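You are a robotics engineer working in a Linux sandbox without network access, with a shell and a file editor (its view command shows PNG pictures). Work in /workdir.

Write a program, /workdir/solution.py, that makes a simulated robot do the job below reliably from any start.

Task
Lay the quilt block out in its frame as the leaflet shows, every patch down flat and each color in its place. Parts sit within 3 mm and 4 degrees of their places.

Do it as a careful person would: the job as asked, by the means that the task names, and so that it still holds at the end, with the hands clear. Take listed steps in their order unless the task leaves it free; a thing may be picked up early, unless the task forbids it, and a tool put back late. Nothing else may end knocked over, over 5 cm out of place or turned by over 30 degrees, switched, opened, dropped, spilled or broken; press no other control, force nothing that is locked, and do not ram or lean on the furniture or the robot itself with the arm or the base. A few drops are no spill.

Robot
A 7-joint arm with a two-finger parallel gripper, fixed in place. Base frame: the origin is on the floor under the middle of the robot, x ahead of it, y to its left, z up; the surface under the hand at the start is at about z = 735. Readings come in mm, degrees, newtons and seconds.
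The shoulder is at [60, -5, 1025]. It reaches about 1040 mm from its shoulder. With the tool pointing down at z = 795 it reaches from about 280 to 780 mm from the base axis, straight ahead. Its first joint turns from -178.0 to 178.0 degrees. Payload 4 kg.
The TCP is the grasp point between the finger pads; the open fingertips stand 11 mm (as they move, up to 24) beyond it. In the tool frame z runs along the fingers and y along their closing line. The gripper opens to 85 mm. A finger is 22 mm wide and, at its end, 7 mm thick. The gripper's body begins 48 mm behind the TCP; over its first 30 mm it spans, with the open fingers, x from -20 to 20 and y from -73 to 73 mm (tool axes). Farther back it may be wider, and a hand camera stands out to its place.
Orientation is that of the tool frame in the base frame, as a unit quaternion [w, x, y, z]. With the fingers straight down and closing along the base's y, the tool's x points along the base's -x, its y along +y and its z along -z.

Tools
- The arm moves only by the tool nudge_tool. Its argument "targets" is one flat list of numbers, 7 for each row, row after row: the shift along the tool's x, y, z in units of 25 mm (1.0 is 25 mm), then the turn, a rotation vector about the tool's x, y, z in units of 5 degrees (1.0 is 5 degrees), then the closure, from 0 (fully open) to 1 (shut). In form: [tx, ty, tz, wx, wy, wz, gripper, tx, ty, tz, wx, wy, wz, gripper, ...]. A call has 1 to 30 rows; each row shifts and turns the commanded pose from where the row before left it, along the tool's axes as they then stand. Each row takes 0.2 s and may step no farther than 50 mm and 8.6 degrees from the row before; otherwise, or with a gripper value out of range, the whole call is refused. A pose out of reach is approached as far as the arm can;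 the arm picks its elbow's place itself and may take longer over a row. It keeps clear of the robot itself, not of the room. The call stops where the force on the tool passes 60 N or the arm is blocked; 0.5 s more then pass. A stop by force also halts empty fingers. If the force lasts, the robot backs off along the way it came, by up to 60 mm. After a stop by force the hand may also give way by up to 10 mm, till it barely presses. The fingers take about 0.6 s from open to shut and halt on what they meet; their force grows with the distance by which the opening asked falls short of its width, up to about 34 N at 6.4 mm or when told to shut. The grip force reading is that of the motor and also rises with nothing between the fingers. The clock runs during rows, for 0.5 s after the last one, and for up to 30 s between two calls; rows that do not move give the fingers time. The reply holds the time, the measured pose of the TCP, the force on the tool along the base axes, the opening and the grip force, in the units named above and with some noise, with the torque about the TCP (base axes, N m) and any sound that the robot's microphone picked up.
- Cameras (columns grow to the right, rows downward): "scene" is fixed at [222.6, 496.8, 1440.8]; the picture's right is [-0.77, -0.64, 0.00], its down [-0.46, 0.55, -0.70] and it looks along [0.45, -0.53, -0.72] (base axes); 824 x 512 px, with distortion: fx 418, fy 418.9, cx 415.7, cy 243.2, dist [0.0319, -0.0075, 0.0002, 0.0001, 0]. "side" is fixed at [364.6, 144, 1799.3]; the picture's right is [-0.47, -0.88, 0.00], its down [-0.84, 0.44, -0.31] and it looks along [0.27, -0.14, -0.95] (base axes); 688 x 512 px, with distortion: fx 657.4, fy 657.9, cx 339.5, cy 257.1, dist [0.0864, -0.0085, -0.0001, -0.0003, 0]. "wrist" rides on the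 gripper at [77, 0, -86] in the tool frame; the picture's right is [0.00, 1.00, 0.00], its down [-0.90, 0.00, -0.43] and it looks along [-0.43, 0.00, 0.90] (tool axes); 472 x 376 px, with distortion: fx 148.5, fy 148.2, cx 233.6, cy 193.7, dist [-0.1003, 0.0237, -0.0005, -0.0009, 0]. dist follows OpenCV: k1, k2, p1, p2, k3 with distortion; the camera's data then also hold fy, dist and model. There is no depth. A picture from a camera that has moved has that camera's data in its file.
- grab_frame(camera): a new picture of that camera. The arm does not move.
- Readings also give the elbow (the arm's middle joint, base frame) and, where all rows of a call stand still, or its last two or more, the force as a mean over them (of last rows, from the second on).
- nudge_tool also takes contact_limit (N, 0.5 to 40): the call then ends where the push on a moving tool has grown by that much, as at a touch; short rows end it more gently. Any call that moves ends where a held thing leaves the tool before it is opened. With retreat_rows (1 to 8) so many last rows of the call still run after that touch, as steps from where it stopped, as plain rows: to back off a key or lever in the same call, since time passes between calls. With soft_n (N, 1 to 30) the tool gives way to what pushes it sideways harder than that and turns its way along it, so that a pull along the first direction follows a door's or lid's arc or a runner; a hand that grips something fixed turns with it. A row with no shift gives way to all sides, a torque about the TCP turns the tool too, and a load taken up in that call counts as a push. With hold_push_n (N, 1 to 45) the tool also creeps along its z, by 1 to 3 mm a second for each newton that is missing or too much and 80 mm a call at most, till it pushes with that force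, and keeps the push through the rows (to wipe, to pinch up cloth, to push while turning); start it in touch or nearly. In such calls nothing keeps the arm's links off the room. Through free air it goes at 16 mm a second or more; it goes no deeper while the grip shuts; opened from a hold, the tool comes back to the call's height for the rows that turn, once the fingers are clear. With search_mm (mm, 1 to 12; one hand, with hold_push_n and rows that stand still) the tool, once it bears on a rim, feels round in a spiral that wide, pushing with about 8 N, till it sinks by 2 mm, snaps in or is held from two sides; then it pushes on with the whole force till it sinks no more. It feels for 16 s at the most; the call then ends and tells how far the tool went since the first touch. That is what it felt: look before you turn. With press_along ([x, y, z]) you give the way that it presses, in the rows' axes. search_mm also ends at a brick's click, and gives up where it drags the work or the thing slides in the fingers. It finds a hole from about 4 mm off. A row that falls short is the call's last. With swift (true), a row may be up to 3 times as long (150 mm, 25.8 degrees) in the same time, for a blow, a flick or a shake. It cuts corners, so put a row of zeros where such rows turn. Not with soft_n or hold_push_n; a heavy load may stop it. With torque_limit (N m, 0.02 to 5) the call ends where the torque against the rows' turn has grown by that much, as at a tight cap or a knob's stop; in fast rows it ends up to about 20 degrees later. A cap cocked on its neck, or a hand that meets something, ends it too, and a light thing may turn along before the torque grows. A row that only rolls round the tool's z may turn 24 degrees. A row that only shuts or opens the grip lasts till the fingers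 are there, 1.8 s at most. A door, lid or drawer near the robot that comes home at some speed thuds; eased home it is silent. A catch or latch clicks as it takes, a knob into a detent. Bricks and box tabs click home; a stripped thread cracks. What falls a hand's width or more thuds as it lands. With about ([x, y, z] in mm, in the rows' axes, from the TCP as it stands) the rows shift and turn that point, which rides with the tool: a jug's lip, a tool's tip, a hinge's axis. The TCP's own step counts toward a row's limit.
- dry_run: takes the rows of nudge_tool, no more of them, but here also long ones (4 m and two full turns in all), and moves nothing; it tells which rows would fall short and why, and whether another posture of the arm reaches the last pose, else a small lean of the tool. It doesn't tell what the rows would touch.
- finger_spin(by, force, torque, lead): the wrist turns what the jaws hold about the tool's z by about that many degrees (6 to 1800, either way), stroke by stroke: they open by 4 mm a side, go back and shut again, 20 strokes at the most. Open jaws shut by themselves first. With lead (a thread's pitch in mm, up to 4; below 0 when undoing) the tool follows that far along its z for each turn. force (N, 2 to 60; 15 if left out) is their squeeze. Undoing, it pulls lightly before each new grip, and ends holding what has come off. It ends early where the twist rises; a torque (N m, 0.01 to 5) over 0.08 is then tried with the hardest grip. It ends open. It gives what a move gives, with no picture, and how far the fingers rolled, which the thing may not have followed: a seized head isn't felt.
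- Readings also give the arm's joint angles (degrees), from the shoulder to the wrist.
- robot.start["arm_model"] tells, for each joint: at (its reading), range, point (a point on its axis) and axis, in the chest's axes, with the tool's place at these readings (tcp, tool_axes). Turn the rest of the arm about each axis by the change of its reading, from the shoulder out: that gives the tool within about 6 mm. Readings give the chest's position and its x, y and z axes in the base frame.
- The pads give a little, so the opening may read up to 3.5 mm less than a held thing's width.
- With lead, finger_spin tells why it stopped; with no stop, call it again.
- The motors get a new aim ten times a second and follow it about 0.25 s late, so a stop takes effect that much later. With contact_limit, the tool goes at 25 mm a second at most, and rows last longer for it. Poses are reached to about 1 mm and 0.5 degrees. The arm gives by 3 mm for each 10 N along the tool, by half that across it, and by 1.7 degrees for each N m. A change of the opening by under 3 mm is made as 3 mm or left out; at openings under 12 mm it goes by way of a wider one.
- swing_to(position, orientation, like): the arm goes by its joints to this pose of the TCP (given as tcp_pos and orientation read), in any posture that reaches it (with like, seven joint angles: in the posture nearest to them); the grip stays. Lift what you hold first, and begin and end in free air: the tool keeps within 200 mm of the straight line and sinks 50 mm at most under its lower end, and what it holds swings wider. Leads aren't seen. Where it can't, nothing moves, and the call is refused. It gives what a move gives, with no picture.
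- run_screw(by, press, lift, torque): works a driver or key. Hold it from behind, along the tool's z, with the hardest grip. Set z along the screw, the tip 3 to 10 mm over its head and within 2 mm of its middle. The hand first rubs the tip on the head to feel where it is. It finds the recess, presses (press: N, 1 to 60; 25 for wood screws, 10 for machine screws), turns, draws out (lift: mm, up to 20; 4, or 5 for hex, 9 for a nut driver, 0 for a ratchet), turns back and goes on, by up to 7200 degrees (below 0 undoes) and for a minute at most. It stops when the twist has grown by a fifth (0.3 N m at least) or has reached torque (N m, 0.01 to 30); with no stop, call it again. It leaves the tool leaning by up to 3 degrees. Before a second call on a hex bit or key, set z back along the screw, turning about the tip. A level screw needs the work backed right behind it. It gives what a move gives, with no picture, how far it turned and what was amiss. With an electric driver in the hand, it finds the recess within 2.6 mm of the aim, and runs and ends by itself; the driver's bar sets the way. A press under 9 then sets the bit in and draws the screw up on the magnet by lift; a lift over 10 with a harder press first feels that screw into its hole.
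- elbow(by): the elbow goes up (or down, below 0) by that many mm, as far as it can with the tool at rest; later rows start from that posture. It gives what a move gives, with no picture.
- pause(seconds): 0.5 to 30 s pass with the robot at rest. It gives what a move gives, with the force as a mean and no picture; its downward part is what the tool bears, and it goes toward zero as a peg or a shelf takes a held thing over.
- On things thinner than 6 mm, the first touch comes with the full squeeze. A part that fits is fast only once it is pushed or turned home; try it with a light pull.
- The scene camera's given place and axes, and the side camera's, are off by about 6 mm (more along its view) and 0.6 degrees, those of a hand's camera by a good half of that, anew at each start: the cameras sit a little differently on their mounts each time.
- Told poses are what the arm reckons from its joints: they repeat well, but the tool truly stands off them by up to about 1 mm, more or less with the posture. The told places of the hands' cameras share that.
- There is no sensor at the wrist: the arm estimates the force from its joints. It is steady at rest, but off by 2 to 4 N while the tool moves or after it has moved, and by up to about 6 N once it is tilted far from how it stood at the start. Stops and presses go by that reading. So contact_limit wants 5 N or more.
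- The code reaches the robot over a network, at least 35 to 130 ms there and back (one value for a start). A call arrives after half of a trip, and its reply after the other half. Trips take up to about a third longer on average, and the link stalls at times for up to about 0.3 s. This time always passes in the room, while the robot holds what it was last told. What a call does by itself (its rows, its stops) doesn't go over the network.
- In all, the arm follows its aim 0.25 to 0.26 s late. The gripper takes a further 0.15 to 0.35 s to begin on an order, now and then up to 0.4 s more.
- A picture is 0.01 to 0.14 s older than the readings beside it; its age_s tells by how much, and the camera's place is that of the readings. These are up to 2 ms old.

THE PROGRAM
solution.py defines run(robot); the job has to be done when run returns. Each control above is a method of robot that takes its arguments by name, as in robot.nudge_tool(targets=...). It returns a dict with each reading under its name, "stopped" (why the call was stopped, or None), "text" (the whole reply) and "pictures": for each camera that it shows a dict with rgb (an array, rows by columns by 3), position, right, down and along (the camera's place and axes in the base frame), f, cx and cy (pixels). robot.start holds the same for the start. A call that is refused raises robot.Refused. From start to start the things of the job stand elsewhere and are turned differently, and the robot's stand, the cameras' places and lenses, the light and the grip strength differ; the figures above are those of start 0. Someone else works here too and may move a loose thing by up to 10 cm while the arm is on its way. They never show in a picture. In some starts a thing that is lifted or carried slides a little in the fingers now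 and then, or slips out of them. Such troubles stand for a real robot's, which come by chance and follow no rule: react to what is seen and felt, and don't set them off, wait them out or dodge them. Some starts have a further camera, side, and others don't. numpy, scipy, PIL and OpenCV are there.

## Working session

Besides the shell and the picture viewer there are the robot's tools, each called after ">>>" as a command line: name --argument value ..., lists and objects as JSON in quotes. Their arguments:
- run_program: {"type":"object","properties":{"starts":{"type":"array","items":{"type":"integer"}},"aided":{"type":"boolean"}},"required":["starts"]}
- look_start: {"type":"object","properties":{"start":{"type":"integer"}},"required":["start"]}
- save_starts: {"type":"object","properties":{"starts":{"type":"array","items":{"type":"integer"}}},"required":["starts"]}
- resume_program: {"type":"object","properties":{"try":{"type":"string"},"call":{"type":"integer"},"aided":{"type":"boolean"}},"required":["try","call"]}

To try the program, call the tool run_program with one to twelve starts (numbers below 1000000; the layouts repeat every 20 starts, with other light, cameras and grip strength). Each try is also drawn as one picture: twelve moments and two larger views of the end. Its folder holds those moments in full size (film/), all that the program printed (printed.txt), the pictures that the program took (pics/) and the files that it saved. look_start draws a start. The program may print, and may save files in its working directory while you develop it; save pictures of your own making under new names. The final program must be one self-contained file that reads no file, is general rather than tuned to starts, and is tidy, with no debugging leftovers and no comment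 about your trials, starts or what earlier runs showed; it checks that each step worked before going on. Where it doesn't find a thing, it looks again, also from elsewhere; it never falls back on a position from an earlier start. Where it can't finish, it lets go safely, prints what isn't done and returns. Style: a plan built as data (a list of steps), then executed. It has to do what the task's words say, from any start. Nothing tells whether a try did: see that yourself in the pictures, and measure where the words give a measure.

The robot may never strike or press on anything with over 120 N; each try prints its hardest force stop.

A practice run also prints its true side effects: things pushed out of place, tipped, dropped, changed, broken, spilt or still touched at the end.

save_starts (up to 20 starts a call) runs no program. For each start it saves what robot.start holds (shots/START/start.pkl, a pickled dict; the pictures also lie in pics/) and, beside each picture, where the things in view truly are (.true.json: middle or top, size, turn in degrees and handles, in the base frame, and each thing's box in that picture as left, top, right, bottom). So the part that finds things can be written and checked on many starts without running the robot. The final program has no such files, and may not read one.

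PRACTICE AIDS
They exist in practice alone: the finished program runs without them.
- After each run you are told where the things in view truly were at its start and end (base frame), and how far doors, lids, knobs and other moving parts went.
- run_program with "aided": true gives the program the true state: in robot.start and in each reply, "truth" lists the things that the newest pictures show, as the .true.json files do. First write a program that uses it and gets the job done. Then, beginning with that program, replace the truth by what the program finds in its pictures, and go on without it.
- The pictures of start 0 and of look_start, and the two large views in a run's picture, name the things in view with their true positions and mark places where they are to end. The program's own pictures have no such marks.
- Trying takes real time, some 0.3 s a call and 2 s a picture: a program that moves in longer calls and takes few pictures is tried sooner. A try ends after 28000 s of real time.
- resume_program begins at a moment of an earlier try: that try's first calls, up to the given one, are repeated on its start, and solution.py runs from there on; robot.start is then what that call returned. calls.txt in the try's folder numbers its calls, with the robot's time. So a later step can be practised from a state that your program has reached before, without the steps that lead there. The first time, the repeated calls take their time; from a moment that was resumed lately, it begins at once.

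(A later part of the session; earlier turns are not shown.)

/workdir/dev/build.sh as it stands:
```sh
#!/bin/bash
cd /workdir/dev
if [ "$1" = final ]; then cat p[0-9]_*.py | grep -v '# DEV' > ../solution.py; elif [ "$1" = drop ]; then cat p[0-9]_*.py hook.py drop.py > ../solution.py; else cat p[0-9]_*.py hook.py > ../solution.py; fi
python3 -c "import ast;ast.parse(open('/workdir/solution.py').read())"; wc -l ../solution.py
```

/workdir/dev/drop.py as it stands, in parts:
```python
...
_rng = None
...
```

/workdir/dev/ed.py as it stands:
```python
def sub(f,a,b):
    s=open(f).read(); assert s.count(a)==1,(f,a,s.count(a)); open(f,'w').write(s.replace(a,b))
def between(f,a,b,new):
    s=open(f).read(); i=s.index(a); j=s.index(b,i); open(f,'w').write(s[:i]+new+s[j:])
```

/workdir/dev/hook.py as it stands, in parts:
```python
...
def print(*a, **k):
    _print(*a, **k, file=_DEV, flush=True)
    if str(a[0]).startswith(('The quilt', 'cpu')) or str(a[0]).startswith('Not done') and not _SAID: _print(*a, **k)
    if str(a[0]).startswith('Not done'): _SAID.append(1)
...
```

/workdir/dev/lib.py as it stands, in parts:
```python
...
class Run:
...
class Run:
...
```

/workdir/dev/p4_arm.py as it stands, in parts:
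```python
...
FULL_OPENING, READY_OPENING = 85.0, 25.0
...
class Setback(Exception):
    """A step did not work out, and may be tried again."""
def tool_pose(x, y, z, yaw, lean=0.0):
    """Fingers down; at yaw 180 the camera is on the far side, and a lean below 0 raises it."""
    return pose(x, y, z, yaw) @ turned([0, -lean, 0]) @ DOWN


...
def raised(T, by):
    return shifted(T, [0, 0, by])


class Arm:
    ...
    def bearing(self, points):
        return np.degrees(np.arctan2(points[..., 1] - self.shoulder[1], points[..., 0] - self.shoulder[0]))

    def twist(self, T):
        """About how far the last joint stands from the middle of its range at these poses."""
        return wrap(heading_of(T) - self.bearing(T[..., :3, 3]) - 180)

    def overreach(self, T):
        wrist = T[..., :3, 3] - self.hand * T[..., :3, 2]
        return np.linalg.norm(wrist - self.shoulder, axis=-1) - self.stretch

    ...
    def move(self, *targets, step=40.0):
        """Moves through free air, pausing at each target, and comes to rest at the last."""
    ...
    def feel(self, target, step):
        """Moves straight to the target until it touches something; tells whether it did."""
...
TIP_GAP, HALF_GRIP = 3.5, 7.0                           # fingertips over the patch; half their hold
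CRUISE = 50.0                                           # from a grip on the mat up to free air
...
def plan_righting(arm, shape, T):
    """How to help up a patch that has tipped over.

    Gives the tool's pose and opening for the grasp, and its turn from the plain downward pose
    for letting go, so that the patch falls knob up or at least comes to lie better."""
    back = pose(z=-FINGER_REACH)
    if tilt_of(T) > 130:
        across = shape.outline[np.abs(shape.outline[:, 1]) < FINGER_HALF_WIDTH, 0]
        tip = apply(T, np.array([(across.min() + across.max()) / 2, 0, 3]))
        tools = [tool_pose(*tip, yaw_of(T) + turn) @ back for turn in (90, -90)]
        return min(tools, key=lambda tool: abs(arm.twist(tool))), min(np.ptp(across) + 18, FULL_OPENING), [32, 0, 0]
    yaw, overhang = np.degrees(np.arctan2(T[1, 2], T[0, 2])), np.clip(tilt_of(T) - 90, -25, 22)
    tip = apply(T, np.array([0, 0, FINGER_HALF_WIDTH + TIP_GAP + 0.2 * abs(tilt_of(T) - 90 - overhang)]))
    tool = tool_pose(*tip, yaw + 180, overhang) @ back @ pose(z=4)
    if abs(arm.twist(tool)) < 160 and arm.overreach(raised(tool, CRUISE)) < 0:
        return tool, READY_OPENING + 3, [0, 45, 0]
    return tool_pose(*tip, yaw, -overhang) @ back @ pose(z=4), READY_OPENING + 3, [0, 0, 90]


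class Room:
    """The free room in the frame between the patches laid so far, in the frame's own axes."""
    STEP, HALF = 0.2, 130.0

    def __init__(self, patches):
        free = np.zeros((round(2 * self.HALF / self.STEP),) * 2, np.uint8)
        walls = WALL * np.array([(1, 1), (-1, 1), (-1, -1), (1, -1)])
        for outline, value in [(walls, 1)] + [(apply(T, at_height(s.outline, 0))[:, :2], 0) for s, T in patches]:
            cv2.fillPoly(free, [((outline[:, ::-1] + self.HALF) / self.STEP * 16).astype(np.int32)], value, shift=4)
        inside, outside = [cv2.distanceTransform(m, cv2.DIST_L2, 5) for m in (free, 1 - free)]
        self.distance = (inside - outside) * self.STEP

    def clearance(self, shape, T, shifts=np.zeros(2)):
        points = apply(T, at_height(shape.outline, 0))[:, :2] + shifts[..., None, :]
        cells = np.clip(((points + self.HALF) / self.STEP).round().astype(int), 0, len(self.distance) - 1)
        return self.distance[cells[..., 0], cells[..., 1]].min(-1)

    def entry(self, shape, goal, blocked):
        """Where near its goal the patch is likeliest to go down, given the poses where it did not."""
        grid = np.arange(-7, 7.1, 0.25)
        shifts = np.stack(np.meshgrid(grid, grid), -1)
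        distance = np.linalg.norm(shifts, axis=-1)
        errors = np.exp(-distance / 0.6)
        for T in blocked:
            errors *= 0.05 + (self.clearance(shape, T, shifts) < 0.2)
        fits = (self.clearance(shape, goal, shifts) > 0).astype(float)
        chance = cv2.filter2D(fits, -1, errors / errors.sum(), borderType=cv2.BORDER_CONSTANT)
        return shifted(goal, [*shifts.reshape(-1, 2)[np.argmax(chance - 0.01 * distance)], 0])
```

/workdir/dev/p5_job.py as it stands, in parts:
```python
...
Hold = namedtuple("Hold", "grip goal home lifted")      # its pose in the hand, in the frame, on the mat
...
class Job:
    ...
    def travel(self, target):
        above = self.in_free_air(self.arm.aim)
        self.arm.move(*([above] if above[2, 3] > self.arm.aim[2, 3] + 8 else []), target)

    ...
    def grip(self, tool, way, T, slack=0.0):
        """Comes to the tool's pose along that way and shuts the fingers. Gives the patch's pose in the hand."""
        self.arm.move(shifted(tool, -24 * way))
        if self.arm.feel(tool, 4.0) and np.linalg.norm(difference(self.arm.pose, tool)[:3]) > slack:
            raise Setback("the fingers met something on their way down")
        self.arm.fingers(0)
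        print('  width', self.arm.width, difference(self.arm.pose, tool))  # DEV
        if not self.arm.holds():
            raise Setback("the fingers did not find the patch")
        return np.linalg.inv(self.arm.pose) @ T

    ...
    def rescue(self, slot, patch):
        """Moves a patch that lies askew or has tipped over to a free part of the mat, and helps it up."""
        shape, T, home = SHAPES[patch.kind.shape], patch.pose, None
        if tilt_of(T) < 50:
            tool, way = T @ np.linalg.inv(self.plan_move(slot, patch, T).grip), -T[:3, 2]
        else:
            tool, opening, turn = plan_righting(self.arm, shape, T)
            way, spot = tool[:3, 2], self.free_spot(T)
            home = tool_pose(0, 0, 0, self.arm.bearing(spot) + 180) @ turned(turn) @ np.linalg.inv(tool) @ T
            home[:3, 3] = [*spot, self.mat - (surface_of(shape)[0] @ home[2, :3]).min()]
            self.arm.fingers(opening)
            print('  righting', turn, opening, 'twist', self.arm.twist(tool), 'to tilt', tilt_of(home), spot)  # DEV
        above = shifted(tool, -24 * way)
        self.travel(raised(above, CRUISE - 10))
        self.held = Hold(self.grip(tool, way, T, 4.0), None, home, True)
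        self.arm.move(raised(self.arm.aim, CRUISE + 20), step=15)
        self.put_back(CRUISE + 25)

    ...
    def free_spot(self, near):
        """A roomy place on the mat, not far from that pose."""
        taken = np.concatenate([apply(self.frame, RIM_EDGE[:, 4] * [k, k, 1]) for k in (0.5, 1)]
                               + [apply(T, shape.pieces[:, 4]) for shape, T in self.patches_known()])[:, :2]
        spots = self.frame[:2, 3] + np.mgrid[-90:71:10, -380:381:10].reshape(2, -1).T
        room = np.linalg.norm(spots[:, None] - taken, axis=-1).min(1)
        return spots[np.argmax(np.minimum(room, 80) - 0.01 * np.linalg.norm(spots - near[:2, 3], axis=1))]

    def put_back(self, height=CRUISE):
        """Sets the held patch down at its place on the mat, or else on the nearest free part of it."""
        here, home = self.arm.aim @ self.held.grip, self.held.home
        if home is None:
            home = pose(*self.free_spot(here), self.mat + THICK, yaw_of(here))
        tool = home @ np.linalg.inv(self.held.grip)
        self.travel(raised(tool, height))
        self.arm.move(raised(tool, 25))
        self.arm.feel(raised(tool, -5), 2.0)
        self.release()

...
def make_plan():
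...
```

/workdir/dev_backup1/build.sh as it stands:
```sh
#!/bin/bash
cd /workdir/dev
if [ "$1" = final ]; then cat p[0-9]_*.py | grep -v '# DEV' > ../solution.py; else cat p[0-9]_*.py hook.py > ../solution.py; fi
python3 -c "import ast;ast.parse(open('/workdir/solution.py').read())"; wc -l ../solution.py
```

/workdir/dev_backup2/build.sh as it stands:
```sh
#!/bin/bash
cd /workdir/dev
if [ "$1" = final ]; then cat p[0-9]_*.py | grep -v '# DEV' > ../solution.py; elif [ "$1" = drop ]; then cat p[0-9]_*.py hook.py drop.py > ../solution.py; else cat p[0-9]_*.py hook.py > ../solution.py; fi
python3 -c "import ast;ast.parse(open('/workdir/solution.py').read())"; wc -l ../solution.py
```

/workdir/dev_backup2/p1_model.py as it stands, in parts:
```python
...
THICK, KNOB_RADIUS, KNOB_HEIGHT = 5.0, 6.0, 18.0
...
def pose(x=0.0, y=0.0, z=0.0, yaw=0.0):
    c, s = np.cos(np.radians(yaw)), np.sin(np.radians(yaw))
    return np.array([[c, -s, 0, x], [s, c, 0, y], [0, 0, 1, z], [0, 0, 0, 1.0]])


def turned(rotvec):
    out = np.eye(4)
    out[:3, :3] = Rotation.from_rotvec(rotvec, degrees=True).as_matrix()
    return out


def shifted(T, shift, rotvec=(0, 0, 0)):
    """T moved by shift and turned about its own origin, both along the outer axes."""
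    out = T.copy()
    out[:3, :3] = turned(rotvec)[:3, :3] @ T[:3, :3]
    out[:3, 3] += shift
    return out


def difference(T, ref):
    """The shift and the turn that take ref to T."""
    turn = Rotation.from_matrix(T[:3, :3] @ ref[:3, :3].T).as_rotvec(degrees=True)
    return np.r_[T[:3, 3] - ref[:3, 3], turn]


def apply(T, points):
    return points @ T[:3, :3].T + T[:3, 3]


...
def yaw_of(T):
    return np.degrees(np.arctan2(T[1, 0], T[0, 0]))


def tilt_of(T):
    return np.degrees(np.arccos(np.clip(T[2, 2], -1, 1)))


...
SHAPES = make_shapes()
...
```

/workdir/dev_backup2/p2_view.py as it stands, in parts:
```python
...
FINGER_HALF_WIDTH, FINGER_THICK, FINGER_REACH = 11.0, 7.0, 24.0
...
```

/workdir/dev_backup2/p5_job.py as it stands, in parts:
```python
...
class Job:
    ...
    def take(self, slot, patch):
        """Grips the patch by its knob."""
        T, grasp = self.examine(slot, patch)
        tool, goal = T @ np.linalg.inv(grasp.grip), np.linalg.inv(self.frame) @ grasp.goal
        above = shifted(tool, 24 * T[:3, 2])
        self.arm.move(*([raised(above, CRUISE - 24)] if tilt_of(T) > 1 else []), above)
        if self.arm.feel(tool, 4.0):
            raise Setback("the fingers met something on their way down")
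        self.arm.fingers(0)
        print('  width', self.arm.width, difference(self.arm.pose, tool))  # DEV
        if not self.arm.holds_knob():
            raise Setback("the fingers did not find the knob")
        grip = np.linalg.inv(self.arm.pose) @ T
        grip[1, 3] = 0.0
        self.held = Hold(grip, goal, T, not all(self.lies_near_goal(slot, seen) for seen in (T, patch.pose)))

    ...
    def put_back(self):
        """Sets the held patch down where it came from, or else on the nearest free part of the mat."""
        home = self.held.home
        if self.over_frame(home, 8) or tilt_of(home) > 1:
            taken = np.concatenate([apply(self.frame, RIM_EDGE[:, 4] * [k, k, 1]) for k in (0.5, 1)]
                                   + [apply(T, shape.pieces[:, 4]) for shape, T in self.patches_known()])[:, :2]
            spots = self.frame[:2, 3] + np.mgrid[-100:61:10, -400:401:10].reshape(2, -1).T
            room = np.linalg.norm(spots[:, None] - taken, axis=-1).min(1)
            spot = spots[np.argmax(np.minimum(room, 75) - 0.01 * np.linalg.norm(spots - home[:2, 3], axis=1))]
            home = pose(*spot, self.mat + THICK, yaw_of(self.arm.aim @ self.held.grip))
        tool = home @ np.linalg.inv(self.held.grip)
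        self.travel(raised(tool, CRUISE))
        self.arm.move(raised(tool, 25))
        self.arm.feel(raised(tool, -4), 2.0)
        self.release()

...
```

```bash
cd /workdir/dev; cat hook.py drop.py lib.py summ.sh story.py ed.py t27.py; ls ../runs
```

```text
# DEV hook
import pickle as _pk, time as _tm, sys as _sys
np.set_printoptions(suppress=True, linewidth=250, precision=2)
_LOG = []
_DEV = open('dev.txt', 'w'); _print = print
def print(*a, **k):
    _print(*a, **k, file=_DEV, flush=True)
    if str(a[0]).startswith(('The quilt', 'cpu')) or str(a[0]).startswith('Not done') and not _SAID: _print(*a, **k)
    if str(a[0]).startswith('Not done'): _SAID.append(1)
_SAID = []
def _mid(shape, T):
    o = shape.outline; c = (o.max(0) + o.min(0)) / 2
    return apply(T, np.array([c[0], c[1], 6.5]))
def _truth_of(truth, shape, T):
    c = _mid(shape, T)
    ts = [t for t in truth if shape.name in t['name']]
    if not ts: return 'none'
    t = min(ts, key=lambda t: np.linalg.norm(np.array(t['centre']) - c))
    return '%s yaw %.1f tilt %s' % (np.array(t['centre']) - c, wrap(t['yaw'] - yaw_of(T), 90), t['tilt'])
def _look2(self):
    r = self.robot.grab_frame(camera="wrist")
    v = View(r["pictures"]["wrist"], self.tool_in_camera, self.arm.width, self.mount, self.balance)
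    f = _sys._getframe(1); names = []; shape = f.f_locals.get('shape')
    while f and len(names) < 4: names.append(f.f_code.co_name); f = f.f_back
    truth = r.get('truth')
    _LOG.append(dict(pic=v.picture, width=self.arm.width, mount=self.mount.copy(), balance=self.balance.copy(), tic=self.tool_in_camera, frame=self.frame.copy(), laid={s.name: T for s, T in self.laid.items()}, loose=[(tuple(p.kind), p.pose) for p in self.loose], who=names, truth=truth, held=self.held and tuple(self.held), shape=shape and shape.name, t=r.get('t')))
    print('    [pic %d]' % (len(_LOG) - 1), end='')
    if truth and self.held and shape: print(' TRUE held', _truth_of(truth, shape, v.tool @ self.held.grip), end='')
    for t in truth or []:
        if 'patch' in t['name'] and not (self.held and np.linalg.norm(np.array(t['centre'])[:2] - v.tool[:2, 3]) < 40) and (t['tilt'] > 2 or t['centre'][2] not in (755, 756, 769, 770)):
            key = (t['name'], tuple(np.round(np.array(t['centre']) / 3)))
            if key not in _ODD: _ODD.add(key); print('\nODD', t['name'], t['centre'], 'yaw', t['yaw'], 'tilt', t['tilt'], t['foot_top_z'], 'pic', len(_LOG) - 1)
    return v
_ODD = set()
Job.look = _look2
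_FITS = []
_fit_patch = fit_patch
def fit_patch(views, shape, prior, sigma, reaches, others, knob=True, **options):
    fit = _fit_patch(views, shape, prior, sigma, reaches, others, knob, **options)
    ids = [[i for i, e in enumerate(_LOG) if e['pic'] is v.picture][0] for v in views]
    _FITS.append(dict(ids=ids, shape=shape.name, prior=prior, sigma=sigma, reaches=reaches, frame=others.frame, others=[(s.name, T) for s, T in others.patches], knob=knob, options=options, fit=tuple(fit), who=_sys._getframe(1).f_code.co_name))
    return fit
_send = Arm.send
def _send2(self, poses, **options):
    r = _send(self, poses, **options)
    if r and 'as much as was asked' not in r: print('    stopped:', r[:300], self.pose[:3, 3], self.width)
    return r
Arm.send = _send2
_read = Arm.read
def _read2(self, reply):
    _read(self, reply); _J.append(np.r_[reply['joint angles'], self.pose[:3, 3]])
_J = []
Arm.read = _read2
_faw = find_any_way_up
_STUDY = []
def find_any_way_up(views, kind, place, others):
    r = _faw(views, kind, place, others)
    ids = [[i for i, e in enumerate(_LOG) if e['pic'] is v.picture][0] for v in views]
    _STUDY.append(dict(ids=ids, kind=tuple(kind), place=place, frame=others.frame, others=[(s.name, T) for s, T in others.patches], result=r))
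    truth = [t for i in ids for t in _LOG[i]['truth'] or []]
    print('  TRUE study', _truth_of(truth, SHAPES[kind.shape], r[0]))
    return r
_run = run
def run(robot):
    t = _tm.process_time(); w = _tm.time()
    try: _run(robot)
    finally:
        _pk.dump(dict(log=_LOG, fits=_FITS, study=_STUDY, joints=np.array(_J)), open('log.pkl', 'wb')); print('cpu', _tm.process_time() - t, 'wall', _tm.time() - w)

# DEV drop test: opens the fingers on the way, to practise the recovery
_P = 0.35
_rng = None
_lower = Job.lower
def _lower2(self, slot):
    global _rng
    if _rng is None: _rng = np.random.default_rng(int(abs(self.mount[0]) * 1e6))
    if _rng.random() < {'curve': 0.6, 'arch': 0.4}.get(slot.kind.shape, 0.2):
        arm = self.arm
        here, safe = arm.aim, self.mat + THICK + TIP_GAP + FINGER_REACH + CRUISE
        target = raised(self.frame @ self.held.goal @ np.linalg.inv(self.held.grip), CRUISE - FLOOR)
        arm.move(raised(here, safe - here[2, 3]))
        poses = [*arm.path(target, 40.0), target, target]
        near = [i for i, T in enumerate(poses) if self.over_frame(T, 40)]
        k = max(0, _rng.choice(near) - 2)
        rows = []
        for i, T in enumerate(poses[-30:]):
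            change = difference(np.linalg.inv(arm.aim) @ T, np.eye(4))
            rows += [*(change[:3] / 25), *(change[3:] / 5), 1.0 if i < k else 1 - 25 / 85]
            arm.aim = T
        if len(poses) <= 30:
            arm.closure = 1 - 25 / 85
            arm.read(self.robot.nudge_tool(targets=[float(v) for v in rows]))
            print('DROP', slot.name, (np.linalg.inv(self.frame) @ poses[min(k + 2, len(poses) - 1)])[:2, 3].round())
            raise Setback("test drop")
        arm.aim = raised(here, safe - here[2, 3])
    return _lower(self, slot)
Job.lower = _lower2
import pickle,json,glob,os,sys,time
D=os.path.dirname(os.path.abspath(__file__))
for f in sorted(glob.glob(D+'/p[0-9]_*.py')): exec(compile(open(f).read(),f,'exec'))
from plot import plot,grid
np.set_printoptions(suppress=True,linewidth=200,precision=2)
TIC=None
def tool_in_cam():
    T=np.eye(4); a=np.array([-.4305,0,.9026]); T[:3,:3]=np.array([[0,1,0],np.cross(a,[0,1,0]),a]).T; T[:3,3]=[76.8,0,-86.2]; return np.linalg.inv(T)
def draw(view,items,marks=(),k=3,box=None):
    im=cv2.resize(np.clip(view.image[:,:,::-1]*1.3,0,255).astype(np.uint8),None,fx=k,fy=k,interpolation=cv2.INTER_CUBIC)
    f=lambda uv:(((uv+.5)*k-.5)*16).astype(np.int32)
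    for sh,T in items:
        cv2.polylines(im,[f(view.project(apply(T,at_height(sh.outline,0))))],True,(0,255,0),1,cv2.LINE_AA,4)
        a=np.linspace(0,6.283,24); cv2.polylines(im,[f(view.project(apply(T,at_height(np.c_[np.cos(a),np.sin(a)]*KNOB_RADIUS,KNOB_HEIGHT))))],True,(0,255,0),1,cv2.LINE_AA,4)
    for m in marks:
        for t in m.targets: cv2.circle(im,tuple(int(v) for v in f(t)),28,(0,0,255),-1,cv2.LINE_AA,4)
    if box: im=im[box[1]*k:box[3]*k,box[0]*k:box[2]*k]
    return im
class Run:
    def __init__(self,name):
        d=pickle.load(open(glob.glob(f'/workdir/runs/{name}*/log.pkl')[0],'rb')); self.log,self.fits=d['log'],d['fits']
    def view(self,i):
        e=self.log[i]; return View(e['pic'],e['tic'],e['width'],e['mount'],e['balance'])
    def fits_of(self,i,who=None):
        return [f for f in self.fits if i in f['ids'] and (who is None or f['who']==who)]
def crop(view,sh,T,half=55,k=4,items=None,marks=()):
    c=view.project(T[:3,3]).round().astype(int)
    im=draw(view,[(sh,T)] if items is None else items,marks,k)
    im=cv2.copyMakeBorder(im,half*k,half*k,half*k,half*k,0)
    c=np.clip(c,0,[471,375])
    return im[c[1]*k:(c[1]+2*half)*k,c[0]*k:(c[0]+2*half)*k].copy()
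def others_of(f): return Others(f['frame'],[(SHAPES[n],T) for n,T in f['others']])
byname={s.name:s for s in SLOTS}
def anchored(R,i,also=()):
    v=R.view(i); F=R.log[i]['frame']; laid=[(SHAPES[byname[n].kind.shape],F@T) for n,T in R.log[i]['laid'].items()]
    f=fit_frame(v,F,(.6,.6,.4,.1,.1,.3),(5,2),laid); ch=difference(f.pose,F); F2=shifted(F,ch[:3]*[1,1,0],ch[3:]*[0,0,1])
    vs=[v]+[R.view(j) for j in also]
    for w in vs: w.anchor(f.pose,F2)
    return vs,F2
class Run:
    def __init__(self,name):
        self.dir=(glob.glob(f'/workdir/runs/{name}')+glob.glob(f'/workdir/runs/{name}*'))[0]; self.__dict__.update(pickle.load(open(self.dir+'/log.pkl','rb')))
        self.calls=[l.split() for l in open(self.dir+'/calls.txt') if l[0].isdigit()]
        self.pic_call=[int(c[0]) for c in self.calls if c[-1]=='grab_frame']
    def view(self,i):
        e=self.log[i]; return View(e['pic'],e['tic'],e['width'],e['mount'],e['balance'])
    def fits_of(self,i,who=None):
        return [f for f in self.fits if i in f['ids'] and (who is None or f['who']==who)]
    def moves_after(self,i):
        a=self.pic_call[i]; b=self.pic_call[i+1] if i+1<len(self.pic_call) else 10**9
        mv=[c for c in self.calls if c[-1]!='grab_frame']
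        return [(c,self.joints[k+1]) for k,c in enumerate(mv) if a<int(c[0])<b and k+1<len(self.joints)]
#!/bin/bash
for d in /workdir/runs/$1*; do echo "== $(basename $d) $(grep -c '  check' $d/dev.txt) checks, $(grep -c SLIP $d/dev.txt) slips, $(grep -o '^floor [-0-9]*\..' $d/dev.txt) $(tail -n1 $d/calls.txt)"; grep -ho "Setback.*\|Not done.*\|Error.*\|TRUE study.*\| study .*\|refined.*\|righting.*" $d/dev.txt | sed "s/Setback in 'lay the //; s/stopped in row.*left the tool.*/dropped/" | grep -v 'test drop' | cut -c1-150 | awk '/Not done/{n++; if(n>1) next} {print}' | uniq -c; done
import sys,re,glob
for pat in sys.argv[1:]:
  for d in sorted(glob.glob(f'/workdir/runs/{pat}*')):
    print('==',d.split('/')[-1]); out=''; pic=''
    for l in open(d+'/dev.txt'):
        m=re.findall(r'pic (\d+)',l); pic=m[-1] if m else pic
        l=re.sub(r'\s*\[pic \d+\]','',l).strip(); l=re.sub(r'(\d)\.\d*(?=[ \]])',r'\1',l) if l.startswith(('study','refined','righting','TRUE study','DROP')) and 0 else l
        l=re.sub(r'\s+',' ',l)
        if l.startswith('DROP'): out+=f'\n#{pic} DROP '+' '.join(l.split('[')[0].split()[1:])
        elif l.startswith('ODD'): m=re.search(r'(\[.*?\]).*tilt (\d+)',l); out+=f' | odd{m[1].replace(".0","").replace(" ","")}t{m[2]}'
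        elif l.startswith('TRUE study'): m=re.search(r'\[(.*?)\].*tilt (\d+)',l); out+=f' | #{pic} study err {",".join("%.0f"%float(v) for v in m[1].split())} true t{m[2]}' if m else ' | study none'
        elif l.startswith('study'): out+=' found t'+l.split('tilt ')[1].replace('quality ','q')
        elif l.startswith('refined'): out+=' ref t'+l.split('tilt ')[1]
        elif l.startswith('righting'): out+=' RIGHT'+l[8:l.index(']')+1].replace(' ','')
        elif l.startswith('Setback') and 'test drop' not in l: out+=' | !'+re.sub(r"stopped in row.*left the tool.*","DROPPED",l.split(': ',1)[1]).replace('the patch ','').replace(' and has to be taken anew','').replace('the ','')[:50]
        elif l.startswith('Not done'): out+='\nNOT DONE '+l; break
    print(out.strip())
def sub(f,a,b):
    s=open(f).read(); assert s.count(a)==1,(f,a,s.count(a)); open(f,'w').write(s.replace(a,b))
def between(f,a,b,new):
    s=open(f).read(); i=s.index(a); j=s.index(b,i); open(f,'w').write(s[:i]+new+s[j:])
from lib import *
class A(Arm):
    def __init__(s): s.shoulder=np.array([60,0,1025.]); s.stretch=720; s.hand=290
for name,i in (('011_start21',109),('011_start21',121),('011_start20',122),('011_start29',60),('011_start23',229)):
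    R=Run(name); s=[s for s in R.study if s['ids'][-1]==i][0]; T=s['result'][0]
    tool,op,turn=plan_righting(A(),SHAPES[s['kind'][0]],T)
    print(name,i,'knob at',apply(T,np.array([0,0,14.5])),'normal',T[:3,2],'tool',tool[:3,3],'z',tool[:3,2],'tip',apply(tool,np.array([0,0,24.])),'twist',A().twist(tool).round())
    for c,j in R.moves_after(i)[:7]: print('   ',c[0],c[-1][:5],j.round(0)[:7],j[7:].round(1))
002_start0
003_start0
004_start0
005_start0
006_start1
006_start2
007_start1
007_start3
007_start4
007_start5
007_start6
007_start7
008_start0
008_start1
008_start22
008_start24
008_start25
008_start3
008_start8
008_start9
009_start8
010_start8
011_start20
011_start21
011_start23
011_start27
011_start29
011_start8
```

```bash
cd /workdir/dev; python3 story.py 011_start8 | cut -c1-700; python3 story.py 011_start27 | cut -c1-500
```

```text
== 011_start8
#15 DROP near left pink corner square | odd[632,187,759]t6 | #24 study err 2,-1,2 true t6 found t3 q0.84 ref t6 0.97 | !did not lie flat
#29 DROP near left pink corner square
#71 DROP far cream curve
#75 DROP far cream curve | odd[669,38,773]t4 | #85 study err 1,1,-1 true t4 found t5 q0.94 ref t4 0.87 | !did not lie flat
#89 DROP far cream curve | odd[691,169,762]t32
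#94 DROP far cream curve | odd[604,-140,770]t16
#99 DROP far cream curve | odd[634,158,761]t61 | #109 study err 1,-0,-0 true t61 found t50 q1.01 RIGHT[0,45,0] | !did not lie flat
#114 DROP far cream curve | odd[674,113,773]t110 | odd[691,171,762]t26 | #123 study err 2,-6,3 true t110 found t119 q0.7 RIGHT[0,0,90] | !arm fell short of a pose | #135 study err 2,-5,3 true t110 found t122 q0.7 RIGHT[0,0,90] | !arm fell short of a pose
NOT DONE Not done: lay the far cream curve
== 011_start27
#26 DROP near right teal corner square
#41 DROP far navy arch
#45 DROP far navy arch | odd[713,47,775]t6 | #55 study err -4,2,-3 true t6 found t5 q0.76 ref t6 0.94 | !did not lie flat
#95 DROP right cream curve | odd[599,144,767]t13 | #104 study err 0,-1,-1 true t13 found t13 q0.99 ref t13 0.8 | !did not lie flat
```

View /workdir/start0/pics/000_side.png

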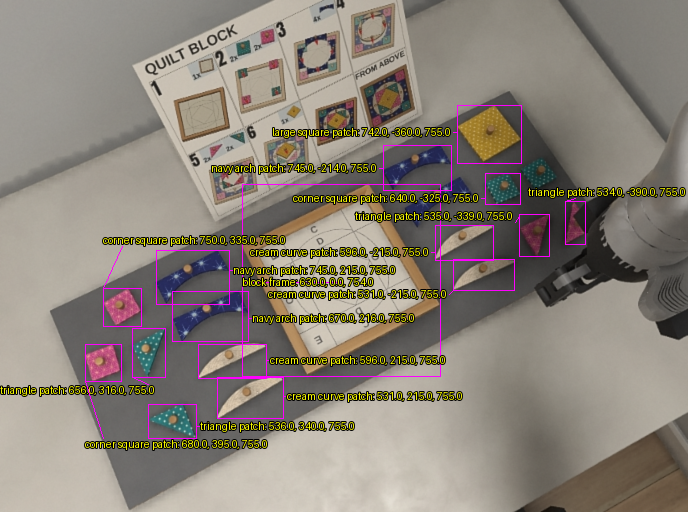

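```bash
cd /workdir/dev; rm -rf ../dev_backup3; cp -r . ../dev_backup3; cat > e3.py <<'EOF'
from ed import *
between('p4_arm.py', "    yaw, overhang = np.degrees", "\n\nclass Room", '''    yaw, lean = np.degrees(np.arctan2(T[1, 2], T[0, 2])), np.clip(tilt_of(T) - 115, 0, 20)
    tilt, middle = tilt_of(T) - lean, apply(T, np.array([0, 0, 10]))
    aside = FINGER_HALF_WIDTH + TIP_GAP - 10 * np.sin(np.radians(tilt)) + 0.15 * max(tilt - 100, 0)
    tool = tool_pose(*middle, yaw + 180, lean) @ pose(aside, 0, 6) @ back
    if abs(arm.twist(tool)) < 160:
        return tool, READY_OPENING + 3, [0, min(tilt_of(T) - 20, 55 + lean) - lean, 0]
    return tool @ pose(yaw=180), READY_OPENING + 3, [0, lean, 90]
''')
sub('p5_job.py', '''        if self.arm.feel(tool, 4.0) and np.linalg.norm(difference(self.arm.pose, tool)[:3]) > slack:
            raise Setback("the fingers met something on their way down")
''', '''        if self.arm.feel(tool, 4.0):
            if np.linalg.norm(difference(self.arm.pose, tool)[:3]) > slack:
                raise Setback("the fingers met something on their way down")
            self.arm.move(shifted(self.arm.aim, -1.5 * way))
''')
sub('p5_job.py', '''        above = shifted(tool, -24 * way)
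        self.travel(raised(above, CRUISE - 10))
        self.held = Hold(self.grip(tool, way, T, 4.0), None, home, True)
''', '''        self.travel(raised(tool, CRUISE))
        self.held = Hold(self.grip(tool, way, T, 6.0), None, home, True)
''')
sub('p5_job.py', '''        return spots[np.argmax(np.minimum(room, 80) - 0.01 * np.linalg.norm(spots - near[:2, 3], axis=1))]
''', '''        far = np.maximum(np.linalg.norm(spots - self.arm.shoulder[:2], axis=1) - 660, 0)
        return spots[np.argmax(np.minimum(room, 80) - far - 0.01 * np.linalg.norm(spots - near[:2, 3], axis=1))]
''')
sub('p5_job.py', '''        here, home = self.arm.aim @ self.held.grip, self.held.home
        if home is None:
            home = pose(*self.free_spot(here), self.mat + THICK, yaw_of(here))
        tool = home @ np.linalg.inv(self.held.grip)
''', '''        here, homes = self.arm.aim @ self.held.grip, [self.held.home]
        if self.held.home is None:
            spot = self.free_spot(here)
            homes = [pose(*spot, self.mat + THICK, yaw_of(here) + turn) for turn in (0, 90, -90, 180)]
        tool = min((home @ np.linalg.inv(self.held.grip) for home in homes),
                   key=lambda T: max(self.arm.overreach(raised(T, height)), abs(self.arm.twist(T)) - 160, 0))
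''')
EOF
python3 e3.py; cat > t28.py <<'EOF'
from lib import *
class A(Arm):
    def __init__(s): s.shoulder=np.array([60,0,1025.]); s.stretch=720; s.hand=290
for name in ('011_start21','011_start20','011_start29','011_start23','011_start8'):
  R=Run(name)
  for s in R.study:
    T=s['result'][0]
    if tilt_of(T)<50: continue
    tool,op,turn=plan_righting(A(),SHAPES[s['kind'][0]],T)
    spot=np.array([600,200.])
    home = tool_pose(0, 0, 0, A().bearing(spot) + 180) @ turned(turn) @ np.linalg.inv(tool) @ T
    rel=home@np.linalg.inv(np.linalg.inv(tool)@T)
    loc=apply(np.linalg.inv(tool)@T,np.array([[0,0,0],[0,0,18.]]))-[0,0,24]
    print(name,s['ids'][-1],'call',R.pic_call[s['ids'][0]-2],'tilt %.0f'%tilt_of(T),'root',T[:3,3].round(),'tip',apply(tool,np.array([0,0,24.])).round(1),'twist',A().twist(tool).round(),'reach %.0f'%A().overreach(raised(tool,50)),np.round(turn),'-> %.0f'%tilt_of(home),'tool lean %.0f'%(180-tilt_of(rel)),loc[:,[0,2]].round().ravel())
EOF
python3 t28.py
```

```text
011_start21 109 call 354 tilt 114 root [624.  42. 767.] tip [622.7  25.5 757.3] twist -97.0 reach -149 [ 0. 55.  0.] -> 59 tool lean 55 [-17. -10.  -0.  -3.]
011_start21 121 call 384 tilt 116 root [624.  42. 769.] tip [622.8  25.8 758.1] twist -97.0 reach -149 [ 0. 55.  0.] -> 60 tool lean 55 [-17. -10.  -0.  -3.]
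011_start21 133 call 416 tilt 115 root [630.  50. 768.] tip [629.4  33.5 757.8] twist -96.0 reach -141 [ 0. 55.  0.] -> 60 tool lean 55 [-17. -10.  -0.  -3.]
011_start21 143 call 442 tilt 114 root [630.  50. 767.] tip [629.5  33.6 757.1] twist -96.0 reach -141 [ 0. 55.  0.] -> 59 tool lean 55 [-17. -10.  -0.  -3.]
011_start21 155 call 472 tilt 115 root [630.  50. 767.] tip [629.5  33.5 757.2] twist -96.0 reach -141 [ 0. 55.  0.] -> 60 tool lean 55 [-17. -10.  -0.  -3.]
011_start21 167 call 502 tilt 114 root [630.  50. 768.] tip [629.   33.9 757.9] twist -96.0 reach -142 [ 0. 55.  0.] -> 59 tool lean 55 [-17. -10.  -0.  -3.]
011_start21 179 call 534 tilt 114 root [631.  53. 767.] tip [630.1  36.3 757.1] twist -96.0 reach -141 [ 0. 55.  0.] -> 59 tool lean 55 [-17. -10.  -0.  -3.]
011_start21 188 call 558 tilt 114 root [631.  53. 768.] tip [630.6  36.2 757.8] twist -95.0 reach -140 [ 0. 55.  0.] -> 59 tool lean 55 [-17. -10.  -0.  -3.]
011_start21 197 call 585 tilt 113 root [631.  52. 767.] tip [630.9  35.6 757.4] twist -94.0 reach -140 [ 0. 55.  0.] -> 58 tool lean 55 [-17. -10.  -0.  -3.]
011_start29 140 call 434 tilt 113 root [583. -88. 777.] tip [596.2 -97.6 766.6] twist -24.0 reach -165 [ 0. 55.  0.] -> 58 tool lean 55 [-16. -10.   0.  -3.]
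011_start29 158 call 499 tilt 113 root [619. -20. 768.] tip [612.7 -35.3 758.1] twist -110.0 reach -158 [ 0. 55.  0.] -> 58 tool lean 55 [-17. -10.   0.  -3.]
011_start29 167 call 524 tilt 111 root [619. -20. 768.] tip [612.9 -35.2 758.1] twist -110.0 reach -158 [ 0. 55.  0.] -> 56 tool lean 55 [-16. -10.   1.  -3.]
011_start29 176 call 551 tilt 112 root [629. -16. 768.] tip [621.6 -30.6 758.1] twist -114.0 reach -149 [ 0. 55.  0.] -> 57 tool lean 55 [-16. -10.   0.  -3.]
011_start29 185 call 579 tilt 110 root [633. -14. 767.] tip [626.7 -28.6 758.1] twist -112.0 reach -144 [ 0. 55.  0.] -> 55 tool lean 55 [-16.  -9.   1.  -3.]
011_start29 195 call 608 tilt 110 root [636. -10. 767.] tip [630.1 -24.5 757.9] twist -111.0 reach -141 [ 0. 55.  0.] -> 55 tool lean 55 [-16.  -9.   1.  -3.]
011_start29 205 call 638 tilt 111 root [637. -10. 768.] tip [630.6 -24.6 758.1] twist -111.0 reach -141 [ 0. 55.  0.] -> 56 tool lean 55 [-16. -10.   1.  -3.]
011_start29 215 call 668 tilt 94 root [639.  -8. 769.] tip [633.2 -20.8 762.5] twist -111.0 reach -138 [ 0. 55.  0.] -> 39 tool lean 55 [-15.  -7.   3.  -5.]
011_start29 229 call 717 tilt 114 root [634.  42. 768.] tip [635.2  26.  758.4] twist -87.0 reach -136 [ 0. 55.  0.] -> 59 tool lean 55 [-17. -10.  -0.  -3.]
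011_start23 180 call 598 tilt 114 root [659.  -7. 767.] tip [657.3 -24.  756.8] twist -92.0 reach -115 [ 0. 55.  0.] -> 59 tool lean 55 [-17. -10.  -0.  -3.]
011_start23 189 call 622 tilt 115 root [657.  -8. 767.] tip [656.1 -24.2 756.4] twist -92.0 reach -116 [ 0. 55.  0.] -> 60 tool lean 55 [-17. -10.  -0.  -3.]
011_start23 198 call 646 tilt 114 root [658.  -7. 767.] tip [656.5 -23.8 756.7] twist -91.0 reach -115 [ 0. 55.  0.] -> 59 tool lean 55 [-17. -10.  -0.  -3.]
011_start23 207 call 670 tilt 112 root [658.  -7. 766.] tip [656.8 -23.6 756.6] twist -92.0 reach -115 [ 0. 55.  0.] -> 57 tool lean 55 [-16. -10.   0.  -3.]
011_start23 216 call 694 tilt 108 root [658.  -7. 768.] tip [656.7 -22.8 759. ] twist -92.0 reach -115 [ 0. 55.  0.] -> 53 tool lean 55 [-16.  -9.   1.  -4.]
011_start23 229 call 741 tilt 120 root [681. 154. 755.] tip [694.  144.4 743.3] twist -49.0 reach -46 [ 0. 55.  0.] -> 60 tool lean 55 [-17. -10.  -0.  -3.]
011_start23 238 call 766 tilt 122 root [681. 154. 754.] tip [693.9 145.1 742.2] twist -49.0 reach -41 [ 0. 55.  0.] -> 60 tool lean 55 [-17. -10.  -0.  -3.]
011_start8 109 call 354 tilt 50 root [627. 158. 758.] tip [641.5 158.5 758.5] twist -15.0 reach -109 [ 0. 30.  0.] -> 20 tool lean 30 [-15.   0.  -1. -11.]
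011_start8 123 call 403 tilt 119 root [667. 118. 774.] tip [682.4 122.3 762.7] twist 6.0 reach -57 [ 0. 55.  0.] -> 60 tool lean 55 [-17. -10.  -0.  -3.]
011_start8 135 call 433 tilt 122 root [667. 117. 774.] tip [681.7 121.  761.9] twist 6.0 reach -39 [ 0. 55.  0.] -> 60 tool lean 55 [-17. -10.  -0.  -3.]
```

```bash
cd /workdir/dev; cat > e4.py <<'EOF'
from ed import *
sub('drop.py', "    if _rng.random() < {'curve': 0.6, 'arch': 0.4}.get(slot.kind.shape, 0.2):\n", "    if _N[slot] < {'curve': 2, 'arch': 1}.get(slot.kind.shape, 0):\n        _N[slot] += 1\n")
sub('drop.py', "_P = 0.35\n", "_N = Counter()\n_make_plan = make_plan\ndef make_plan(): return _make_plan()[:19]\n")
EOF
python3 e4.py; ./build.sh drop
```

```text
1565 ../solution.py
```

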